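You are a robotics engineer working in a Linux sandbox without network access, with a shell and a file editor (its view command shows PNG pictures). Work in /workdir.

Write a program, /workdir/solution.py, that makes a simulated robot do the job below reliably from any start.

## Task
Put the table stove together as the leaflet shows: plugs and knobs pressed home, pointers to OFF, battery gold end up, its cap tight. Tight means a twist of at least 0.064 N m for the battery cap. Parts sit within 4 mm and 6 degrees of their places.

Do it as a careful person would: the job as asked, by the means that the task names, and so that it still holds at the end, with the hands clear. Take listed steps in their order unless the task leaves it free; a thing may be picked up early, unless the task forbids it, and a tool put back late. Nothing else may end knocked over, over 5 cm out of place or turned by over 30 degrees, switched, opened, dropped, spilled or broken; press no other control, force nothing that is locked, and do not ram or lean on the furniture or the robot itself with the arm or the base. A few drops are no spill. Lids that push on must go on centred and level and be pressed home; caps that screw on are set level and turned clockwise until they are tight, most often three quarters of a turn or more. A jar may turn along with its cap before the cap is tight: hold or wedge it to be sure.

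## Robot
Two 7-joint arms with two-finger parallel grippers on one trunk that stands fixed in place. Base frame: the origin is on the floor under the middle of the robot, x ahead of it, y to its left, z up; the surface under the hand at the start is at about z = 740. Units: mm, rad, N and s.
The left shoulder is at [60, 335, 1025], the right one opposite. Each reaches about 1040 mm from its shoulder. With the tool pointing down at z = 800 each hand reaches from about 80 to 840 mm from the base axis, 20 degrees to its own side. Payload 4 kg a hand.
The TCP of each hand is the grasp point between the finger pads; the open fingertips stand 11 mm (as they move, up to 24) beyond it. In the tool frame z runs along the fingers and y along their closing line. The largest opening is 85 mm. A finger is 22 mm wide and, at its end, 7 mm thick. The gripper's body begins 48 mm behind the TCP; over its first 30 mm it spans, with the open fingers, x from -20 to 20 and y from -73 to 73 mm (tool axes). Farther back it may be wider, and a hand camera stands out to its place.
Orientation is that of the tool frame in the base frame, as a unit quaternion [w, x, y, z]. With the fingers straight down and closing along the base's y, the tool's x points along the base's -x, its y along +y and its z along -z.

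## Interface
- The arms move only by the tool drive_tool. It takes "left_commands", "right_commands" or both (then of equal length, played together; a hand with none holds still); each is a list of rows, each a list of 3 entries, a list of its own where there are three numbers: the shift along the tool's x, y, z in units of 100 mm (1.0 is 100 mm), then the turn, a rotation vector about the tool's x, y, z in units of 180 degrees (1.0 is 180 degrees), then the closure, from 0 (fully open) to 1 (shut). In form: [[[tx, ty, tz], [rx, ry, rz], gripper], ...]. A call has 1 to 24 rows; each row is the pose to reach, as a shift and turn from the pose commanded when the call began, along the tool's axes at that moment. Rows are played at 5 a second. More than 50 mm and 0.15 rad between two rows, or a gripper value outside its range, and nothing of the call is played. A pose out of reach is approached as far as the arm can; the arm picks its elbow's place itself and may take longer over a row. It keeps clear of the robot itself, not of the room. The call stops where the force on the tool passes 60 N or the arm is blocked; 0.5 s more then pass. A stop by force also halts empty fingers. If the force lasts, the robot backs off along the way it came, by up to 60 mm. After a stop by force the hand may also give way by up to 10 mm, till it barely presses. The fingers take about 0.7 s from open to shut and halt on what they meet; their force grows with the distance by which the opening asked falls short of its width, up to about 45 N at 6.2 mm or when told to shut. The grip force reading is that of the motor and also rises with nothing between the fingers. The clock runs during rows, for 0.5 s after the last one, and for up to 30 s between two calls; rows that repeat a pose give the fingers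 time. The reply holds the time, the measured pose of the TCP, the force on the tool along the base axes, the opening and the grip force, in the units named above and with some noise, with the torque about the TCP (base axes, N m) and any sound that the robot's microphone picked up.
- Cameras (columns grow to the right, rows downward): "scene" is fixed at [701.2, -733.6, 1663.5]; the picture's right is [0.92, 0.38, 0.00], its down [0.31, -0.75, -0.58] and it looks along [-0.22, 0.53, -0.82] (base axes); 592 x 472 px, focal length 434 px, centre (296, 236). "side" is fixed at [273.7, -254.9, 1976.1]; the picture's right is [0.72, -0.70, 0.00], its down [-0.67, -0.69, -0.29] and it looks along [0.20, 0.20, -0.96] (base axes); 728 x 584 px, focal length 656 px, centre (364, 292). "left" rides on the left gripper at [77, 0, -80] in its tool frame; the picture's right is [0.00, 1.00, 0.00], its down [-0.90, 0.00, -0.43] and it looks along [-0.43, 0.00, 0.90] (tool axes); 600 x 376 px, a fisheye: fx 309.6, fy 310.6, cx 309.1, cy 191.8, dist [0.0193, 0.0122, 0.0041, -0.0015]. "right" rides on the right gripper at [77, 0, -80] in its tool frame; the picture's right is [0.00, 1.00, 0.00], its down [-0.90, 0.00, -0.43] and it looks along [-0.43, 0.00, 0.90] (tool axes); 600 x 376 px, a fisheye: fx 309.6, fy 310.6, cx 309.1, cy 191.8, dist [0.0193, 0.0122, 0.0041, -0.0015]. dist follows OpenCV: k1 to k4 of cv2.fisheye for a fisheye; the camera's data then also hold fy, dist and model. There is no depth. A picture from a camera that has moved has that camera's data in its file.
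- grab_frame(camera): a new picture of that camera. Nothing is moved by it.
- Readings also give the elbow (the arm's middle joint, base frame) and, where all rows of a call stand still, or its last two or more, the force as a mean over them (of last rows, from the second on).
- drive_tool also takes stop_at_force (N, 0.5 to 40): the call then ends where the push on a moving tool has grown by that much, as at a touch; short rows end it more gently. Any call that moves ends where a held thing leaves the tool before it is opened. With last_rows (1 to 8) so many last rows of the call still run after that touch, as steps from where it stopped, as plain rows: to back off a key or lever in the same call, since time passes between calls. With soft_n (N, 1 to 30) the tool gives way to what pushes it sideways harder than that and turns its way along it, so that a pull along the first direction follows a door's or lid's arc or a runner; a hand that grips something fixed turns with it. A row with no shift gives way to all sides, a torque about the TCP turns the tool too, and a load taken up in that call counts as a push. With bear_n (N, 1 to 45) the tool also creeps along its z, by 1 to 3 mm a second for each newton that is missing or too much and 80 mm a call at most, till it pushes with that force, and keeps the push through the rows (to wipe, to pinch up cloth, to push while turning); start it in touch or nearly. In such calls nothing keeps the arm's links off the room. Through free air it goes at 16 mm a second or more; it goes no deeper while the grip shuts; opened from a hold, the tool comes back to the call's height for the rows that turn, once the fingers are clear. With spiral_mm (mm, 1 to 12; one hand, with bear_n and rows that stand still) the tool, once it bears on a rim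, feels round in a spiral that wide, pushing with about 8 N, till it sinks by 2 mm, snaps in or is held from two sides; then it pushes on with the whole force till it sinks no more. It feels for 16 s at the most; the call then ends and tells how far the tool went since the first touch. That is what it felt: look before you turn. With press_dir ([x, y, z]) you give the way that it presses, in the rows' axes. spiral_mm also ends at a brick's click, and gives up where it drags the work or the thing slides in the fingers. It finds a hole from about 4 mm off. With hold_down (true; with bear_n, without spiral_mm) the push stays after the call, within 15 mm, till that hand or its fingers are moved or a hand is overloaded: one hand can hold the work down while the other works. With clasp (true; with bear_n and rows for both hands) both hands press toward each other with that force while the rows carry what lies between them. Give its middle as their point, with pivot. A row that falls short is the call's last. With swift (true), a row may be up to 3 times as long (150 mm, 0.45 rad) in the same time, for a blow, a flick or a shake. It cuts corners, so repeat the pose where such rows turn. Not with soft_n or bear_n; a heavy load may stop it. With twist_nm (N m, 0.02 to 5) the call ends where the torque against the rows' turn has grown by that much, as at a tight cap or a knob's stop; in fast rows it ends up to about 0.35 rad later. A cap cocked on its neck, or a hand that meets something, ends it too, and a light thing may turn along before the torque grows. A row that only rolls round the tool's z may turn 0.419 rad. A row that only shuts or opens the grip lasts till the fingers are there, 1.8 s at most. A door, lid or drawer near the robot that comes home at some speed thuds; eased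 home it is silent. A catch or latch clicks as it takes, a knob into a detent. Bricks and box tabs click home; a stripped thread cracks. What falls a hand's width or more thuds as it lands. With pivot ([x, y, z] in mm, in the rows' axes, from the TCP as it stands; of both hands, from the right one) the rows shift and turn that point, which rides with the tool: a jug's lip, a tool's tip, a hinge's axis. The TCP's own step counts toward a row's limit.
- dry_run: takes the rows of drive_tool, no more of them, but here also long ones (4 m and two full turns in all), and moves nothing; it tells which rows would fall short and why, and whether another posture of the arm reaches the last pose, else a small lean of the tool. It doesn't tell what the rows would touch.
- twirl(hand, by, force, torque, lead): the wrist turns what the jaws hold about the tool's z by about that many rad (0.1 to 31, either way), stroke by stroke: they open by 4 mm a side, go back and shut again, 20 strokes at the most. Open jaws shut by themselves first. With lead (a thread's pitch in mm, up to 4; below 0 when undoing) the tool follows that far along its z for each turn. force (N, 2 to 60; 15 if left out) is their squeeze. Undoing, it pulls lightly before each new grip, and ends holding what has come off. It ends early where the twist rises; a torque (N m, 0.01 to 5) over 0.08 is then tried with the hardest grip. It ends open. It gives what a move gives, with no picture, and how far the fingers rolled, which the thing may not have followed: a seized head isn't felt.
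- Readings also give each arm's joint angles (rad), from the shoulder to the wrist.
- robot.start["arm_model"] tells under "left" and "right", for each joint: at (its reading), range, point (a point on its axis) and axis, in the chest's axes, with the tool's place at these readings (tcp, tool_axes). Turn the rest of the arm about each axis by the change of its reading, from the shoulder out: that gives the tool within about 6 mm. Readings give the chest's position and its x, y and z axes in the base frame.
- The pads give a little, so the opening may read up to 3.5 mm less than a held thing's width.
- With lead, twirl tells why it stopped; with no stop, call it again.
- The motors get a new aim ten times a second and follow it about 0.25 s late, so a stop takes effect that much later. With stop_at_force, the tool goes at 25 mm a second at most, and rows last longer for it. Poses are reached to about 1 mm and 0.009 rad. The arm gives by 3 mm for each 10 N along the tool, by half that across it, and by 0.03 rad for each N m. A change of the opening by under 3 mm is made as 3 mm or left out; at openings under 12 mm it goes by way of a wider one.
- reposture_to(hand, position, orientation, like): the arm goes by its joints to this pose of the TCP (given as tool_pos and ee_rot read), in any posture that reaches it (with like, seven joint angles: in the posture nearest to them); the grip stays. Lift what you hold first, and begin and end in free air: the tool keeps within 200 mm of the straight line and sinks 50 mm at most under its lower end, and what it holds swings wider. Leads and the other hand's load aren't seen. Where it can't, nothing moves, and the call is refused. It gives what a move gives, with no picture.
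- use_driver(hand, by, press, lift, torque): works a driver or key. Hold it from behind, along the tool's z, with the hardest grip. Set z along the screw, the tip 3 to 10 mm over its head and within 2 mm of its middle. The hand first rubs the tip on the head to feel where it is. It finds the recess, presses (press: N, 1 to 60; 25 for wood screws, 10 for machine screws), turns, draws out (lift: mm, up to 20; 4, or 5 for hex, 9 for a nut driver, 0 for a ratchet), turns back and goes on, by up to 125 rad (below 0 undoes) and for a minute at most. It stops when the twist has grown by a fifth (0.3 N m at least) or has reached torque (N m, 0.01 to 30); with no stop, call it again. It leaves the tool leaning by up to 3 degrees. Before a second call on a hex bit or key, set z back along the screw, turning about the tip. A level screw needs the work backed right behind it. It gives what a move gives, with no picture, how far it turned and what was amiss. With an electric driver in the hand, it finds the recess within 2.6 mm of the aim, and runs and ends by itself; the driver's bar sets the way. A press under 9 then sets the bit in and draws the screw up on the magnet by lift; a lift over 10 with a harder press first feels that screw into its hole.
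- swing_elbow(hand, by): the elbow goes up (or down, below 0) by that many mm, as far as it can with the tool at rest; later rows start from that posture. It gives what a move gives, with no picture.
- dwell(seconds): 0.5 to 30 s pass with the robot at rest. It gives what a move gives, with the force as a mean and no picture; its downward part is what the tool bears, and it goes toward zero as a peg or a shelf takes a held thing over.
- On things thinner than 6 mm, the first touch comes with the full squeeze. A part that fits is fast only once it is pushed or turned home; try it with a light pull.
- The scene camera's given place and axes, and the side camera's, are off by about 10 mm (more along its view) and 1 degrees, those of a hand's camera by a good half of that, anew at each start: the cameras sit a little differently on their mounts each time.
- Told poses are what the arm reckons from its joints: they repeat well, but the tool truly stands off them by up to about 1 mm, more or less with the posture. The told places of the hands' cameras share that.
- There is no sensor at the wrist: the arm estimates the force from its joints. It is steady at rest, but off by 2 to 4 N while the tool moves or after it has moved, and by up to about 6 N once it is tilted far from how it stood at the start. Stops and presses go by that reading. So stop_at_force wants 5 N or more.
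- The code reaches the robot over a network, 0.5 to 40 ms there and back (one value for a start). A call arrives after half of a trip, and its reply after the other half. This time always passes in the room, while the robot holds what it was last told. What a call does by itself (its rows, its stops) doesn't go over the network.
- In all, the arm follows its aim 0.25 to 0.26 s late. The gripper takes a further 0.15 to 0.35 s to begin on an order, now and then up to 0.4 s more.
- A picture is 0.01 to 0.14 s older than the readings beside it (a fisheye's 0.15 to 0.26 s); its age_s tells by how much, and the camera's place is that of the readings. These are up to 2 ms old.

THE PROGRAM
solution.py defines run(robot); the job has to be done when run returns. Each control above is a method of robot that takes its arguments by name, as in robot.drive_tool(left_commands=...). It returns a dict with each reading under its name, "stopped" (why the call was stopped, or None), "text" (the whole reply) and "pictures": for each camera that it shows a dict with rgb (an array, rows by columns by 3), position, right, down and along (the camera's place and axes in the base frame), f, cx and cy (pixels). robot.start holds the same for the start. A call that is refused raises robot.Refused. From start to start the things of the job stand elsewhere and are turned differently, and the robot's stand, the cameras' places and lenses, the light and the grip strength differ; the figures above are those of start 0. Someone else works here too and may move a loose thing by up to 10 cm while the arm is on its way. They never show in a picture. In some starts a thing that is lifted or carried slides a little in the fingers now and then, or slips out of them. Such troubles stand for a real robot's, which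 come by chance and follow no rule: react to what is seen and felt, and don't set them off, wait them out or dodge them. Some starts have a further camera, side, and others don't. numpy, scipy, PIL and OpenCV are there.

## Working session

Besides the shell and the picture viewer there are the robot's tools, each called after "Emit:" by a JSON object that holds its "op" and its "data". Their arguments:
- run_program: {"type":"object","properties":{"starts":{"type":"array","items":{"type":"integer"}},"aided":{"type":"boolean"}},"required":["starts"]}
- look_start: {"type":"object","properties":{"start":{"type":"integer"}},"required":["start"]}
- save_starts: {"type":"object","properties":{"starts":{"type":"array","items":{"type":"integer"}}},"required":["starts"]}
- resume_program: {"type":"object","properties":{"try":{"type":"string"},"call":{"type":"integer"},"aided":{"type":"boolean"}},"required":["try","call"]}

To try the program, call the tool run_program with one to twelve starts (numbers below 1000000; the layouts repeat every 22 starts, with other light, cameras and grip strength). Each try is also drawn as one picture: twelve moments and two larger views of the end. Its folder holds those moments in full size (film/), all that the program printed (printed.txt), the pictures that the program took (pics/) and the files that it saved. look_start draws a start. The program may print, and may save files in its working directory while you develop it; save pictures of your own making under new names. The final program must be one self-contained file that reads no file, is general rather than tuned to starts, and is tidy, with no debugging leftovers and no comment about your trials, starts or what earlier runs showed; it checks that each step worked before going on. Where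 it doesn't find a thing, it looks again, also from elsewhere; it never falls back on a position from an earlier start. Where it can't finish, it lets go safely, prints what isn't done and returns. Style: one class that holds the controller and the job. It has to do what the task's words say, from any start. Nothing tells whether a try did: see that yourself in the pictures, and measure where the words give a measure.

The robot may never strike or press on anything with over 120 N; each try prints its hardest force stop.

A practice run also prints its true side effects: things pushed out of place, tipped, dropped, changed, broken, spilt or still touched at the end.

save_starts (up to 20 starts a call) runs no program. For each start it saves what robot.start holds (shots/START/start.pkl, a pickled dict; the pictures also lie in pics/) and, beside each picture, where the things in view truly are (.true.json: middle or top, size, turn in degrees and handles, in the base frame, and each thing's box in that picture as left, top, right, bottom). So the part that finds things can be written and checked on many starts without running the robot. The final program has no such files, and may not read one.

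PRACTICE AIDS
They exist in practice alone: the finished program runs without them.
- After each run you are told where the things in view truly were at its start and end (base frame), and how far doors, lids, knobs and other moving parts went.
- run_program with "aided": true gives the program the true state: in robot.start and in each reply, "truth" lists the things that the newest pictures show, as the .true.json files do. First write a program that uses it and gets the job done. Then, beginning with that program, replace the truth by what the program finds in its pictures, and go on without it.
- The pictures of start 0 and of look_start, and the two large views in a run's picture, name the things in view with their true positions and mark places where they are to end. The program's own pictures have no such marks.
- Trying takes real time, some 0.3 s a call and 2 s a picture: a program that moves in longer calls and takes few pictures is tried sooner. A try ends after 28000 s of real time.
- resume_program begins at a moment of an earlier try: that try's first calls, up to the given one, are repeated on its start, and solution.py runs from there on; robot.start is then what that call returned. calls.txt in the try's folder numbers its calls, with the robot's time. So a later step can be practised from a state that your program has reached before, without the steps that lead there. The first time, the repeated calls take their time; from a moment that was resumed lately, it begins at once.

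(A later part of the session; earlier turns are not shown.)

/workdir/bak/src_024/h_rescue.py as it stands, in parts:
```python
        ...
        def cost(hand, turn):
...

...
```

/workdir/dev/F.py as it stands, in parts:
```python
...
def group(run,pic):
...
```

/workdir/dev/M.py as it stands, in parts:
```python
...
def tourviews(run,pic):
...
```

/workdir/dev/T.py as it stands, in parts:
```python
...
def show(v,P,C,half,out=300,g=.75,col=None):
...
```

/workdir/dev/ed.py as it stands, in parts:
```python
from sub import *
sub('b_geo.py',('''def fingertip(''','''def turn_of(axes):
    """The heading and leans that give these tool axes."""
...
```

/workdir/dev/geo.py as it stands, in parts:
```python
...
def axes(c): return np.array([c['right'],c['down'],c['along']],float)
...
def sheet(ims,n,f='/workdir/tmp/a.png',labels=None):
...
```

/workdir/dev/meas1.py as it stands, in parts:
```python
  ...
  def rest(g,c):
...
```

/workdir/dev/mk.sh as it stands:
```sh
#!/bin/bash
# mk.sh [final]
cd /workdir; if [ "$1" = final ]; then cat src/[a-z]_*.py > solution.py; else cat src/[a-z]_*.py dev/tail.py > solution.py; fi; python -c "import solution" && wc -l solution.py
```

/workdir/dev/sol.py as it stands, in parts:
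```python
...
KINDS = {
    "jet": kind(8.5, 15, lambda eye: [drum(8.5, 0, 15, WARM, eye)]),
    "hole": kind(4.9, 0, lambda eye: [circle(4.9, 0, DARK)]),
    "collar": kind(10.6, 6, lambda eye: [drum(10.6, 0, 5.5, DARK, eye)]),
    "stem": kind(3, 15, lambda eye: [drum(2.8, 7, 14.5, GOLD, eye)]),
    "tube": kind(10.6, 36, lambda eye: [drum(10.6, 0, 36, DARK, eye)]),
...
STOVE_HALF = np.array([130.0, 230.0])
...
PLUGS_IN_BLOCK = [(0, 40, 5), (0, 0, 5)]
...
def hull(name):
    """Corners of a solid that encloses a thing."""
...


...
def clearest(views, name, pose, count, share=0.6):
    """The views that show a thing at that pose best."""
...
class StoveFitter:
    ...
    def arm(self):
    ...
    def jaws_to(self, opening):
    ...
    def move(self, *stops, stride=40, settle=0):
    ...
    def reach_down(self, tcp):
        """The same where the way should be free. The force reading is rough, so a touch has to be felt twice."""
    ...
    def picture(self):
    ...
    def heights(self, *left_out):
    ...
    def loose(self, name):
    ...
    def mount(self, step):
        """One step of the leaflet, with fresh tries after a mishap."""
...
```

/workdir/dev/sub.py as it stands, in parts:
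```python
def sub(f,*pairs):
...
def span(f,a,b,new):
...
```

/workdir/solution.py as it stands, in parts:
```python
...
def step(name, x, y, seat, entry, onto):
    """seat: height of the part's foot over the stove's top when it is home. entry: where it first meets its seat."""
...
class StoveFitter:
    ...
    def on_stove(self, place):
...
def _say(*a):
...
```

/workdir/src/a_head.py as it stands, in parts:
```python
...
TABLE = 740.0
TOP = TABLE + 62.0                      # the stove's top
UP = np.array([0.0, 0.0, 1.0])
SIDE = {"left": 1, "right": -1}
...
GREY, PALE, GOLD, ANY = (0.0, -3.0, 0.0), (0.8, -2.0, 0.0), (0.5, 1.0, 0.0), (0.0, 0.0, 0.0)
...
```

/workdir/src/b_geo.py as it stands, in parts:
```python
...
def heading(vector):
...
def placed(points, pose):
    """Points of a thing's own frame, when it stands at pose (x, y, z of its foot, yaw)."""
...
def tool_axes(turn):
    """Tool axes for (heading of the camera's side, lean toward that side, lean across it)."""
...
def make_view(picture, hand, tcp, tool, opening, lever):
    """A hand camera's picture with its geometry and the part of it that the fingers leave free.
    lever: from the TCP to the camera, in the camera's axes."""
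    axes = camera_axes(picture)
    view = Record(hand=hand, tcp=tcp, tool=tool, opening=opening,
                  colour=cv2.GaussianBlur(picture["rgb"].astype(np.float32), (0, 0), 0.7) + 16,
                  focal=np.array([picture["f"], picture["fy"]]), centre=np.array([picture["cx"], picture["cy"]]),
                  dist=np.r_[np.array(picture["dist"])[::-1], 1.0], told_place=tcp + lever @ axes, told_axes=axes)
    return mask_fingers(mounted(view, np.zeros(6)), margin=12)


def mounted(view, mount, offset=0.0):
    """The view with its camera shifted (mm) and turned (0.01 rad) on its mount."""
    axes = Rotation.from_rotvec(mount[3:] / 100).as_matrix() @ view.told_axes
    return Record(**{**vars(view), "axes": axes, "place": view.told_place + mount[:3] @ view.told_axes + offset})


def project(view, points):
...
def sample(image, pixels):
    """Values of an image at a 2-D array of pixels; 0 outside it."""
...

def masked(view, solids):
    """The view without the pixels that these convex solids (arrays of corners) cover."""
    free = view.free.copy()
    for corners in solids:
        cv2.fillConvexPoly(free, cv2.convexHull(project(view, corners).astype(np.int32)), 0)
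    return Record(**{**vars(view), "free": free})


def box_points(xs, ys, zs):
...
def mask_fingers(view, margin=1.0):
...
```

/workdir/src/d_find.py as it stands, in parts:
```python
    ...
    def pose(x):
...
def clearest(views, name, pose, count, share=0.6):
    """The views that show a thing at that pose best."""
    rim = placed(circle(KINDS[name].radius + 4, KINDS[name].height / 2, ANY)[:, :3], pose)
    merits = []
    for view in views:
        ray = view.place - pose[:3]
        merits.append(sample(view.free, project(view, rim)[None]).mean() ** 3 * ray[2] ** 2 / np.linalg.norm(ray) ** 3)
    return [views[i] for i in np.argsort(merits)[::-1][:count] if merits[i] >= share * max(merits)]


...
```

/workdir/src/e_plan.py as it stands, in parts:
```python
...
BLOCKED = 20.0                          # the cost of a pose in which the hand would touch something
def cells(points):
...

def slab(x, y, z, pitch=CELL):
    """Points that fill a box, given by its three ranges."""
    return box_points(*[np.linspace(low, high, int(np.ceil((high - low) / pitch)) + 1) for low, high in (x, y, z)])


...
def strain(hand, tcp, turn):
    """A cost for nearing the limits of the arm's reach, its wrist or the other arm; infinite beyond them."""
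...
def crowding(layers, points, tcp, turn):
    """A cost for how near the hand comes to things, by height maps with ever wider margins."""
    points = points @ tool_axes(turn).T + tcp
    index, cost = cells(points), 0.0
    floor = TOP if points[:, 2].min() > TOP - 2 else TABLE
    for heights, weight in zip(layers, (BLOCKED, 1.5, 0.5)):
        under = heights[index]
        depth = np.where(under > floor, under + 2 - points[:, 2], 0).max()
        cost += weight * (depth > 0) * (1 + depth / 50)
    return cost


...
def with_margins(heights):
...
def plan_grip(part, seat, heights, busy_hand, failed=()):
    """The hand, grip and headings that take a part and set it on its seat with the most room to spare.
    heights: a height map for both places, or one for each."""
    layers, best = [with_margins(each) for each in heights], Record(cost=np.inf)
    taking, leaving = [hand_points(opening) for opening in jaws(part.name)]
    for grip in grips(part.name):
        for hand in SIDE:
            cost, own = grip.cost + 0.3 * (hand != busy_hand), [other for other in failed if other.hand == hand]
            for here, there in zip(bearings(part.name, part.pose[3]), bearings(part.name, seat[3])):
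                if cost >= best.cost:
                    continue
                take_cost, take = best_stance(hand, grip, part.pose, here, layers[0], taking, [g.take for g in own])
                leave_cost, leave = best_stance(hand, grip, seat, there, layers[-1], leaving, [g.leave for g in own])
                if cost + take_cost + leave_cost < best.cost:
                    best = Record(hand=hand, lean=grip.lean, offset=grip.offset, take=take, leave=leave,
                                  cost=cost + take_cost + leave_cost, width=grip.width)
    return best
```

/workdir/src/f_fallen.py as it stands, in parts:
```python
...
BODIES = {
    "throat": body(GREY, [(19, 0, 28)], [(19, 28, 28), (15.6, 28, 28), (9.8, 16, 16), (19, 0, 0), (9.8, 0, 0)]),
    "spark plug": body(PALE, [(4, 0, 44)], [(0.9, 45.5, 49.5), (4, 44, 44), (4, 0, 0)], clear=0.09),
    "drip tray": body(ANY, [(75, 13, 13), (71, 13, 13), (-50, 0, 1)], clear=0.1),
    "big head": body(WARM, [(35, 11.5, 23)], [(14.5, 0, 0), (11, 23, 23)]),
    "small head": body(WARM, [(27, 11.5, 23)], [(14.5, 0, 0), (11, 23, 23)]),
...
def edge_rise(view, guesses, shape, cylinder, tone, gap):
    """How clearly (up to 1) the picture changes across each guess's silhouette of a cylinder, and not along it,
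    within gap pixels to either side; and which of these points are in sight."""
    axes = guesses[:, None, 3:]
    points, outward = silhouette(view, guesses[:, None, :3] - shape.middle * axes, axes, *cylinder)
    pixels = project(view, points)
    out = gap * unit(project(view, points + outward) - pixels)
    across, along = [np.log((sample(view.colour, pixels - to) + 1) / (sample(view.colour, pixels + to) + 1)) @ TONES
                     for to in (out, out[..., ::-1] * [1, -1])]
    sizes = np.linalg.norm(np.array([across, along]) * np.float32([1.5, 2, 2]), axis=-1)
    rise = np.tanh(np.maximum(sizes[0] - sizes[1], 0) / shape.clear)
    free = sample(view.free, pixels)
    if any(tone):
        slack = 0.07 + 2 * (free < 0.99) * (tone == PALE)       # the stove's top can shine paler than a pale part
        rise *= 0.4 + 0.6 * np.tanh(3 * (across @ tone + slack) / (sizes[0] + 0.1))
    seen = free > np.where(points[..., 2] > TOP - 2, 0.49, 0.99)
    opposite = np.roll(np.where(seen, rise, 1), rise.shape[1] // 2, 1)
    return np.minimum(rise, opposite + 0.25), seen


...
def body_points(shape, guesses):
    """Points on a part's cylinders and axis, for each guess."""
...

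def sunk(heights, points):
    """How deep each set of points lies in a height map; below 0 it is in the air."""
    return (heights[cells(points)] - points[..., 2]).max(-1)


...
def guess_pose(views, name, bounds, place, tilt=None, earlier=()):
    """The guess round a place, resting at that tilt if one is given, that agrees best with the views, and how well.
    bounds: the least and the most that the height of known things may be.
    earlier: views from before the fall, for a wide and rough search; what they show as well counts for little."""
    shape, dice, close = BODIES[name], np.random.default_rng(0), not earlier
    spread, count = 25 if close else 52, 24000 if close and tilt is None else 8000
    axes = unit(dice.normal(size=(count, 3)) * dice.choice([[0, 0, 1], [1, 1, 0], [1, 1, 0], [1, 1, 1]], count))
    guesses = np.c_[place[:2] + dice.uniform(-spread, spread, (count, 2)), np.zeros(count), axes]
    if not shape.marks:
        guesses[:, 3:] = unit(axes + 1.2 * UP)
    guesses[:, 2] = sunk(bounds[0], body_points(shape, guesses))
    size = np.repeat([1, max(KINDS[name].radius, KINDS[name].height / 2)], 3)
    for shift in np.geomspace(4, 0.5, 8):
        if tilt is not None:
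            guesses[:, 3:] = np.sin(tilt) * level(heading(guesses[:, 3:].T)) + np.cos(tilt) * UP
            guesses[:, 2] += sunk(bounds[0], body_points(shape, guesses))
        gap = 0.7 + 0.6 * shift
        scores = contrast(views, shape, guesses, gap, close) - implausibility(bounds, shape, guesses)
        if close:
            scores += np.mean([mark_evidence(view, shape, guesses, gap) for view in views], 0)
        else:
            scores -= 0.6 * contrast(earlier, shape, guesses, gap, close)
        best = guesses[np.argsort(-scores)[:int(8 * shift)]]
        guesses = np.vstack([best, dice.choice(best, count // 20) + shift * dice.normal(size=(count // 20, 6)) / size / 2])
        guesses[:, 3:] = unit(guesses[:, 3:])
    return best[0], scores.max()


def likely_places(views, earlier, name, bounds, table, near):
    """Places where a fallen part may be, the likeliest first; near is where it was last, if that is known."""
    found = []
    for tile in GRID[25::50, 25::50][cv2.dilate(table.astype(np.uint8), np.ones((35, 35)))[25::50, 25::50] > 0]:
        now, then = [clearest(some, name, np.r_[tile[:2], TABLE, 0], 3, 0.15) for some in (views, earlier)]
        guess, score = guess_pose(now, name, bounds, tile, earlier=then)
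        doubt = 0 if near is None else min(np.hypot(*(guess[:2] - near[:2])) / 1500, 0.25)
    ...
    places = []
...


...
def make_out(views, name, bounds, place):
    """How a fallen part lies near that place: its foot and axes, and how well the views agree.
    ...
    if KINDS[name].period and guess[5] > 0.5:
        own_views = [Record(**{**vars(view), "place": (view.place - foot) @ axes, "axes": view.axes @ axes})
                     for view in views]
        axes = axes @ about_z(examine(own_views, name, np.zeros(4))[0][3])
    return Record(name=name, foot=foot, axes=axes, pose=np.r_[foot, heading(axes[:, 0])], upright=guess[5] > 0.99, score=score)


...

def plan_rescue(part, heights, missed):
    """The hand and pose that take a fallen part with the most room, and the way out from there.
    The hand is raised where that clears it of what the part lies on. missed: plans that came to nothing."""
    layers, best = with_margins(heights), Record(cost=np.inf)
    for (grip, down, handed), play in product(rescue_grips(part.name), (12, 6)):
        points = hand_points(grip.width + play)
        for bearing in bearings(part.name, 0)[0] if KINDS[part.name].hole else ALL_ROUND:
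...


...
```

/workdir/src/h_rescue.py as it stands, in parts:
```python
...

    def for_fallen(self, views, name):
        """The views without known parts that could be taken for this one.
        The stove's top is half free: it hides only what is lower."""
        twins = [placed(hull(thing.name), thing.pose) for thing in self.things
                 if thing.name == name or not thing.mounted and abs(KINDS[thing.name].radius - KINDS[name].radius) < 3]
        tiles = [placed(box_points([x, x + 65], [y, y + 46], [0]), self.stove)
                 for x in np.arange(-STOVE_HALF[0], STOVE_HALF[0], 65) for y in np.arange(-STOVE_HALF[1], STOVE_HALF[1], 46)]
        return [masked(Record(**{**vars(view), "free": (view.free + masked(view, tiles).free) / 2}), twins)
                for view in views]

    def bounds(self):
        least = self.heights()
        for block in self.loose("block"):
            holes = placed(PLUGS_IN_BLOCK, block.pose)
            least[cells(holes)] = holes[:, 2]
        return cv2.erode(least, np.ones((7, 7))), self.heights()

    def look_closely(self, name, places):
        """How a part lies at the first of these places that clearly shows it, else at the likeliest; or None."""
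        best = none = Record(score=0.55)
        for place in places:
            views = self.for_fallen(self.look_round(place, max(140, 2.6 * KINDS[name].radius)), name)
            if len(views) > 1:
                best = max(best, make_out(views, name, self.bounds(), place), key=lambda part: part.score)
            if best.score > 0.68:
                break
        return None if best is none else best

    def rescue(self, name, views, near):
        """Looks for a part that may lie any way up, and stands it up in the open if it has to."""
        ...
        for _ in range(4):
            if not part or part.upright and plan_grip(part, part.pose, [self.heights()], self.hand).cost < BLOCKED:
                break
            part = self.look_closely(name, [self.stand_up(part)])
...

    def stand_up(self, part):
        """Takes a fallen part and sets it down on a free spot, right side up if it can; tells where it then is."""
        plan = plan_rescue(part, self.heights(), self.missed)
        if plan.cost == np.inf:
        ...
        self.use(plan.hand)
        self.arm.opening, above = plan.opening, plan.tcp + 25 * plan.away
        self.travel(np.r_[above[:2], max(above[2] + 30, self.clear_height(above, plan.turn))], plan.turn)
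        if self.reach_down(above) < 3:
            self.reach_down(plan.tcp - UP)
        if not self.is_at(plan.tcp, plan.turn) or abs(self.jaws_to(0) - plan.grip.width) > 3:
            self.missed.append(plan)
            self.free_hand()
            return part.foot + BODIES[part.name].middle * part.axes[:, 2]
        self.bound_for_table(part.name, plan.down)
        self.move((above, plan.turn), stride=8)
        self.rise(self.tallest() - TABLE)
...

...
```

```bash
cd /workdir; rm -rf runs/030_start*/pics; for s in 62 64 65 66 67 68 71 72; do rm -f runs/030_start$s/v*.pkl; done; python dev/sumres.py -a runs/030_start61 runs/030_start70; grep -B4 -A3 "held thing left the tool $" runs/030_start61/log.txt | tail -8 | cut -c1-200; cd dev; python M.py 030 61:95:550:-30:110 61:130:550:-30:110
```

```text
start61 DRIP TRAY @297 T49 | p52(464,-291,742)t0 s.84
   SMALL CAP @543 T82...... T112...... T142...... !!@1055.6'no small cap was found')
start70 DRIP TRAY @258 T46 | p49(360,-322,740)t0 s.93 !!@452.1'the drip tray did not go onto its seat') T66 | p69(361,-322,740)t0 s.92
   PAN REST @771 T107 | p110(630,496,740)t0 s.86 !!@883.7'the left hand was stopped: stopped in row 5 (left hand T124 | p127(628,476,740)t0 s.78 <thud> !!@1000.5'the left hand was stopped: stopped in row 5 (left hand T141 | p144(616,475,740)t0 s.80
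 539.4     . r 2  [754.1, -238.6, 768.9] F [-1.3, -0.9, -0.3] w 51.6 q7 0.346  
 540.9     . r 5  [754.4, -237.8, 792.3] F [-0.4, -1.7, -1.1] w 51.6 q7 0.335  
 540.9 > seat small cap
 540.9 > aim small cap
 543.9     . r 15  [511.9, -56.5, 893.0] F [-0.7, -1.1, -0.6] w 36.4 q7 0.211 STOP stopped in row 14 (right hand): the held thing left the tool 
 543.9 !! aim small cap RuntimeError('the right hand was stopped: stopped in row 14 (right hand): the held thing left the tool; the commanded pose is now the measured one')
 543.9 > recover small cap
 545.4     . r 2  [511.6, -56.5, 892.9] F [-0.2, -1.3, -0.8] w 46.8 q7 0.211  
```

```bash
cd /workdir; python dev/sumres.py runs/030_start61; cd dev; cat > q.py <<'E'
from M import *
ims=[]
T_=tourviews('030_start61',83)
for v in clearest(T_,'small cap',np.array([515,-20,810,0.]),3,.1): ims.append(show(v,None,[530,-20,812],70,300))
for p in 83,84,85:
    v=LV(glob.glob(f'/workdir/runs/030_start61/v{p:03d}*')[0]); ims.append(show(v,None,[530,-20,812],70,300))
sheet(ims,3)
E
python q.py
```

```text
start61 SMALL CAP @543 T82 | p85(512,-16,816)t180 s.36 | p88(701,818,766)t90 s.21 | p91(734,815,766)t90 s.24 | p94(358,165,763)t79 s.48 | p97(255,-86,766)t90 s.22 | p100(556,554,766)t90 s.30 T112 | p115(578,537,766)t90 s.34 | p118(530,-21,828)t90 s.23 | p121(357,162,763)t79 s.47 | p124(662,24,766)t90 s.23 | p127(587,283,829)t90 s.28 | p130(471,365,760)t180 s.26 T142 | p145(661,-356,766)t90 s.26 | p148(540,809,766)t90 s.26 | p151(269,139,766)t90 s.16 | p154(241,-58,740)t0 s.22 | p157(511,-20,802)t0 s.37 | p160(556,-311,766)t90 s.37 !!@1055.6'no small cap was found')
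```

View /workdir/tmp/a.png

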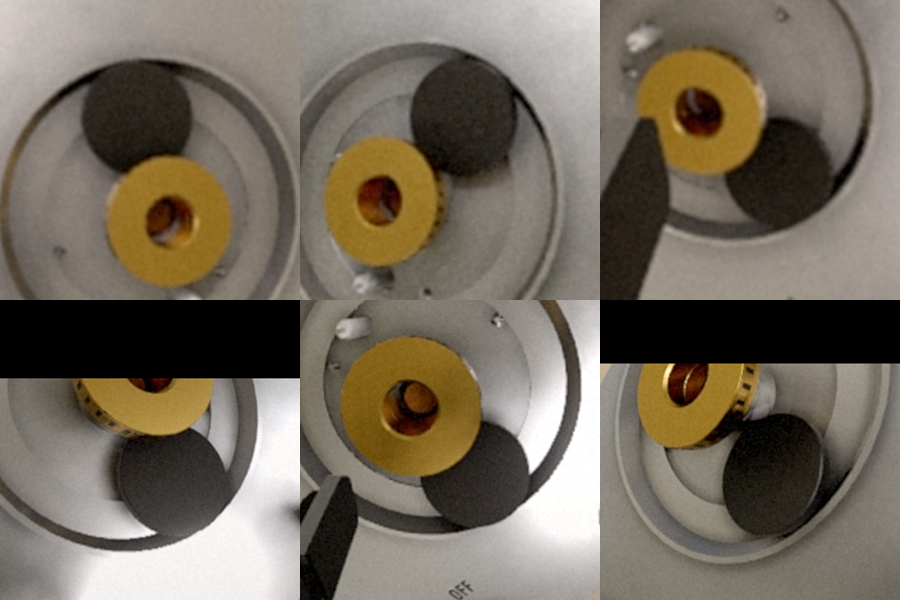

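```bash
cd /workdir/dev; cat > q.py <<'E'
from sub import *
sub('a_head.py',("UP = np.array(","EAVES = TOP + 27.0                      # below this there is room under the burner heads and the pan rests\nUP = np.array("))
sub('b_geo.py',
("    view = Record(hand=hand, tcp=tcp, tool=tool, opening=opening,\n","    view = Record(hand=hand, tcp=tcp, tool=tool, opening=opening, cover=np.zeros(picture[\"rgb\"].shape[:2], np.float32),\n"),
('''def masked(view, solids):
    """The view without the pixels that these convex solids (arrays of corners) cover."""
    free = view.free.copy()
    for corners in solids:
        cv2.fillConvexPoly(free, cv2.convexHull(project(view, corners).astype(np.int32)), 0)
    return Record(**{**vars(view), "free": free})
''','''def painted(view, image, solids, values):
    """An image with a value at the pixels of each convex solid (an array of corners)."""
    image = image.copy()
    for corners, value in zip(solids, values):
        cv2.fillConvexPoly(image, cv2.convexHull(project(view, corners).astype(np.int32)), value)
    return image


def masked(view, solids):
    return changed(view, free=painted(view, view.free, solids, [0] * len(solids)))


def covered(view, solids):
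    """The view in which these solids, the lowest first, hide whatever is lower than they are."""
    return changed(view, cover=painted(view, view.cover, solids, [corners[:, 2].min() - 2 for corners in solids]))


def in_sight(view, points, pixels):
    return (sample(view.free, pixels) > 0.99) & (points[..., 2] > sample(view.cover, pixels))
'''),
('''Record(**{**vars(view), "axes": axes, "place": view.told_place + mount[:3] @ view.told_axes + offset})''','''changed(view, axes=axes, place=view.told_place + mount[:3] @ view.told_axes + offset)'''),
('''def mounted(view''','''def changed(record, **entries):
    return Record(**{**vars(record), **entries})


def mounted(view'''))
sub('d_find.py',
("KINDS[name].height / 2, ANY)[:, :3], pose)","KINDS[name].height / 2, ANY)[None, :, :3], pose)"),
("sample(view.free, project(view, rim)[None]).mean() ** 3","in_sight(view, rim, project(view, rim)).mean() ** 3"))
sub('e_plan.py',
('''def slab(''','''def depths(heights, points):
    """How deep points lie in a height map; below 0 they are in the air.
    A map may have two layers: one for what is below the eaves, and one for the rest."""
    tops, z = heights[cells(points)], points[..., 2]
    return (tops if heights.ndim == 2 else np.where(z < EAVES, tops[..., 0], tops[..., 1])) - z


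def slab('''),
('''    points = points @ tool_axes(turn).T + tcp
    return (heights[cells(points)] - points[:, 2]).max()''','''    return depths(heights, points @ tool_axes(turn).T + tcp).max()'''))
sub('f_fallen.py',
('''    free = sample(view.free, pixels)
    if any(tone):
        slack = 0.07 + 2 * (free < 0.99) * (tone == PALE)       # the stove's top can shine paler than a pale part
''','''    if any(tone):                                       # the stove's top can shine paler than a pale part
        slack = 0.07 + 2 * (tone == PALE and sample(view.cover, pixels) > 0)
'''),
("seen = free > np.where(points[..., 2] > TOP - 2, 0.49, 0.99)","seen = in_sight(view, points, pixels)"),
('''def sunk(heights, points):
    """How deep each set of points lies in a height map; below 0 it is in the air."""
    return (heights[cells(points)] - points[..., 2]).max(-1)
''','''def sunk(heights, points):
    return depths(heights, points).max(-1)
'''),
("(count, 2)), np.zeros(count), axes]","(count, 2)), np.resize([TABLE, TOP + 99], count), axes]"),
("    guesses[:, 2] = sunk(","    guesses[:, 2] += sunk("),
('''[Record(**{**vars(view), "place": (view.place - foot) @ axes, "axes": view.axes @ axes})
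                     for view in views]''','''[changed(view, place=(view.place - foot) @ axes, axes=view.axes @ axes, cover=view.cover - foot[2])
                     for view in views]'''),
("np.r_[tile[:2], TABLE, 0], 3, 0.15)","np.r_[tile[:2], min(bounds[1][cells(tile)], TOP + 40), 0], 3, 0.15)"),
('''def plan_rescue(''','''def way_out(heights, points, away, closing):
    """Two shifts in the plane of the jaws that bring these points out from under what overhangs them, and a cost."""
    options = []
    for straight, slant in product((8, 2), (0, 0.6, -0.6, 1.2, -1.2)):
        bend = straight * away
        end = bend + 20 * (np.cos(slant) * away + np.sin(slant) * np.cross(away, closing))
        touches = (depths(heights, points + np.linspace(bend, end, 4)[:3, None]) > 1).sum()
        touches += (depths(heights[..., 1], points + end) > 1).sum()
        options.append((min(np.sqrt(touches), 8) + abs(slant) + 1 / straight, bend, end))
    return min(options, key=lambda option: option[0])


def plan_rescue('''),
("    layers, best = with_margins(heights), Record(cost=np.inf)\n    for (grip","    layers, best = with_margins(heights), Record(cost=np.inf)\n    load = body_points(BODIES[part.name], np.r_[part.middle, part.axes[:, 2]][None])[0]\n    for (grip"),
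('''            for hand in SIDE:
                if cost + strain(hand, tcp, turn) < best.cost:
                    best = Record(cost=cost + strain(hand, tcp, turn), hand=hand, tcp=tcp, turn=turn, away=away,
                                  grip=grip, down=down, handed=handed, opening=grip.width + play)
''','''            cost, hand = min((cost + strain(hand, tcp, turn), hand) for hand in SIDE)
            if cost < best.cost:
                trouble, *way = way_out(heights, np.vstack([points @ axes.T + tcp, load]), away, closing)
                if cost + trouble < best.cost:
                    best = Record(cost=cost + trouble, hand=hand, tcp=tcp, turn=turn, way=tcp + way,
                                  grip=grip, down=down, handed=handed, opening=grip.width + play)
'''),
('''    return Record(name=name, foot=foot, axes=axes, pose=np.r_[foot, heading(axes[:, 0])], upright=guess[5] > 0.99, score=score)''',
'''    return Record(name=name, foot=foot, axes=axes, middle=guess[:3], pose=np.r_[foot, heading(axes[:, 0])],
                  upright=guess[5] > 0.99, score=score)'''))
span('h_rescue.py','    def for_fallen','    def look_closely','''    def for_fallen(self, views, name):
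        """The views without known parts that could be taken for this one, and with what the stove hides."""
        twins = [placed(hull(thing.name), thing.pose) for thing in self.things
                 if thing.name == name or not thing.mounted and abs(KINDS[thing.name].radius - KINDS[name].radius) < 3]
        tiles = [placed(box_points([x, x + 65], [y, y + 46], [0]), self.stove)
                 for x, y in product(*map(np.arange, -STOVE_HALF, STOVE_HALF, (65, 46)))]
        heads = [np.maximum(placed(hull(thing.name), thing.pose), [-np.inf, -np.inf, EAVES]) for thing in self.raised()]
        return [masked(covered(view, tiles + heads), twins) for view in views]

    def raised(self):
        return [thing for thing in self.things if thing.pose[2] > TOP + 10]

    def storeys(self):
        """A height map with a layer of its own for what is below the eaves."""
        whole = self.heights()
        below = self.heights(*self.raised(), *[thing for thing in self.things if thing.name == "pan rest"])
        return np.dstack([np.where(whole > EAVES, below, whole), whole])

    def bounds(self):
        least = self.storeys()
        for block in self.loose("block"):
            holes = placed(PLUGS_IN_BLOCK, block.pose)
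            least[cells(holes)] = holes[:, 2:]
        return cv2.erode(least, np.ones((7, 7))), self.heights()

''')
sub('h_rescue.py',
('''            if not part or part.upright and plan_grip(part, part.pose, [self.heights()], self.hand).cost < BLOCKED:
''','''            if not part or self.stands_free(part):
'''),
('''    def rescue(self''','''    def stands_free(self, part):
        return (part.upright and part.foot[2] < TOP - 20
                and plan_grip(part, part.pose, [self.heights()], self.hand).cost < BLOCKED)

    def rescue(self'''),
("plan_rescue(part, self.heights(), self.missed)","plan_rescue(part, self.storeys(), self.missed)"),
("self.arm.opening, above = plan.opening, plan.tcp + 25 * plan.away","self.arm.opening, (bend, above) = plan.opening, plan.way"),
("        if self.reach_down(above) < 3:\n","        if self.reach_down(above) < 3 and self.reach_down(bend) < 3:\n"),
("return part.foot + BODIES[part.name].middle * part.axes[:, 2]","return part.middle"),
('''            self.missed.append(plan)
''','''            self.missed.append(plan)
            self.jaws_to(plan.opening)
            self.move(*[(tcp, plan.turn) for tcp in (self.arm.tcp, *plan.way) if tcp[2] >= self.arm.tcp[2]], stride=8)
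'''),
("self.move((above, plan.turn), stride=8)","self.move((bend, plan.turn), (above, plan.turn), stride=4)"))
E
python q.py; cat > q2.py <<'E'
from M import *
me,name,V=group('030_start61',85); t=time.time(); part=make_out(V,name,me.bounds(),np.array([512,-16,806.])); print(part.foot,part.axes[:,2],part.score,time.time()-t)
t=time.time(); p=plan_rescue(part,me.storeys(),[]); print(p,time.time()-t)
T_=tourviews('030_start61',83); F=[mask_fingers(mounted(v,me.mounts[v.hand])) for v in G(f'030_start61','survey-')]
t=time.time(); print(np.array(likely_places(me.for_fallen(T_,name),me.for_fallen(F,name),name,me.bounds(),me.table,None)).round(),time.time()-t)
E
python q2.py; cat t17.py; nproc
```

```text
[512.28 -18.8  803.53] [ 0.08 -0.13  0.99] 0.6219037887377616 3.20683217048645
namespace(cost=np.float64(2.8850186647347167), hand='right', tcp=array([514.05, -22.17, 829.91]), turn=array([ 0.07, -0.08,  0.13]), way=array([[514.12, -23.22, 837.84],
       [503.  , -26.12, 854.2 ]]), grip=namespace(lean=(np.float64(0.0), 0), width=52, offset=array([ 0.  ,  0.  , 20.35]), cost=np.float64(0.0)), down=namespace(lean=(np.float64(0.0), 0), width=52, offset=array([ 0.  ,  0.  , 20.35]), cost=np.float64(0.0)), handed=np.False_, opening=64) 0.5238752365112305
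[[ 513.  -20.  813.]
 [ 686.  784.  760.]
 [ 742.  786.  759.]
 [ 545.  567.  768.]
 [ 327.  136.  784.]
 [ 270. -111.  766.]] 47.71606135368347
from F import *
from multiprocessing import Pool
LAB={('023_start1',29):100,('023_start1',32):180,('023_start1',35):0,('023_start1',52):0,('023_start2',71):0,('023_start6',69):0,('023_start0',76):90}
try: LAB.update(eval(open('lab.txt').read()))
except FileNotFoundError: pass
def one(a):
    run,(pic,name,g)=a; me,_,V=group(run,pic); t0=time.time()
    p=make_out(V,name,me.bounds(),g[:3]); tilt=np.degrees(np.arccos(p.axes[2,2]*.999999)); c=p.foot+p.axes[:,2]*KINDS[name].height/2
    T=[t for v in V for t in (v.truth or []) if t['name'].endswith(name.split()[-1]) and abs(max(t['size'])-max(2*KINDS[name].radius,KINDS[name].height))<1.5 and np.linalg.norm(t['centre']-c)<18]
    tt=LAB.get((run,pic),T[0]['tilt'] if T else None); e=np.linalg.norm(T[0]['centre']-c) if T else 0
    bad=p.score>.5 if tt is None else abs(tt-tilt)>7 or e>2.5
    return bad,'%s:%d %s t%d/%s e%.1f s%.2f'%(run.replace('start',''),pic,name,tilt,tt,e,p.score),name,p.score
if __name__=='__main__':
    runs=[r.split('/')[-1] for a in sys.argv[1].split(',') for r in sorted(glob.glob(f'../runs/{a}*'))]
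    J=[(r,x) for r in runs for x in logged(r) if len(sys.argv)<3 or x[1] in sys.argv[2:]]
    R=Pool(2).map(one,J); print('\n'.join(r[1] for r in R if r[0])); print(sum(not r[0] for r in R),'good of',len(R),{n:round(min(r[3] for r in R if r[2]==n and not r[0] and r[3]>.5),2) for n in {r[2] for r in R if not r[0]}})
2
```

```bash
cd /workdir/dev; cat > x_hover.py <<'E'


# ---- injected drops over the burners (development only)
_S = Record(rng=None, seen=Counter())
_aim, _search = StoveFitter.aim, StoveFitter.search
def _drop_aim(self, step):
    if _S.rng is None: _S.rng = np.random.default_rng(int(abs(self.robot.start['left_tool_pos'][0]) * 10) + SEED)
    r = _aim(self, step); n = sum(t.mounted for t in self.things); _S.seen[n] += 1
    if _S.seen[n] == 1 and _S.rng.random() < CHANCE.get(step.name, CHANCE['']):
        if step.name in ('chrome ring', 'knob', 'battery', 'battery cap'):
            xy = self.on_stove([_S.rng.uniform(-100, 60), step.place[1] + _S.rng.uniform(-30, 30), 0])[:2]
        else:
            xy = self.arm.tcp[:2] + _S.rng.normal(size=2) * (25 if KINDS[step.name].hole else 12)
        self.move((np.r_[xy, self.arm.tcp[2]], self.arm.turn))
        self.jaws_to(min(self.held.grip.width + 10, 85)); self.jaws_to(0); _say('DROP', step.name); raise RuntimeError('dropped ' + step.name)
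    return r
def _no_search(self, name, near):
    if name in self.fallen: raise LookupError('lost ' + name)
    _search(self, name, near)
StoveFitter.aim, StoveFitter.search = _drop_aim, _no_search
E
cat > mkhover.sh <<'E'
#!/bin/bash
cd /workdir; dev/mk.sh; echo "SEED,CHANCE=$1,$2" >> solution.py; cat dev/x_hover.py >> solution.py; python -c "import solution"
E
chmod +x mkhover.sh; ./mkhover.sh 1 "{'':.3,'big cap':.9,'small cap':.9,'simmer cap':.9,'drip tray':.15,'pan rest':.2}"; OMP_NUM_THREADS=1 timeout 570 python t17.py 023
```

```text
1841 solution.py

79 good of 79 {'throat': np.float64(1.1), 'big cap': np.float64(0.81), 'battery cap': np.float64(0.78), 'small head': np.float64(0.78), 'knob': np.float64(0.73), 'big head': np.float64(0.79), 'small cap': np.float64(0.87), 'simmer cap': np.float64(0.97), 'spark plug': np.float64(0.8), 'pan rest': np.float64(0.87), 'drip tray': np.float64(0.93), 'battery': np.float64(0.79)}
```

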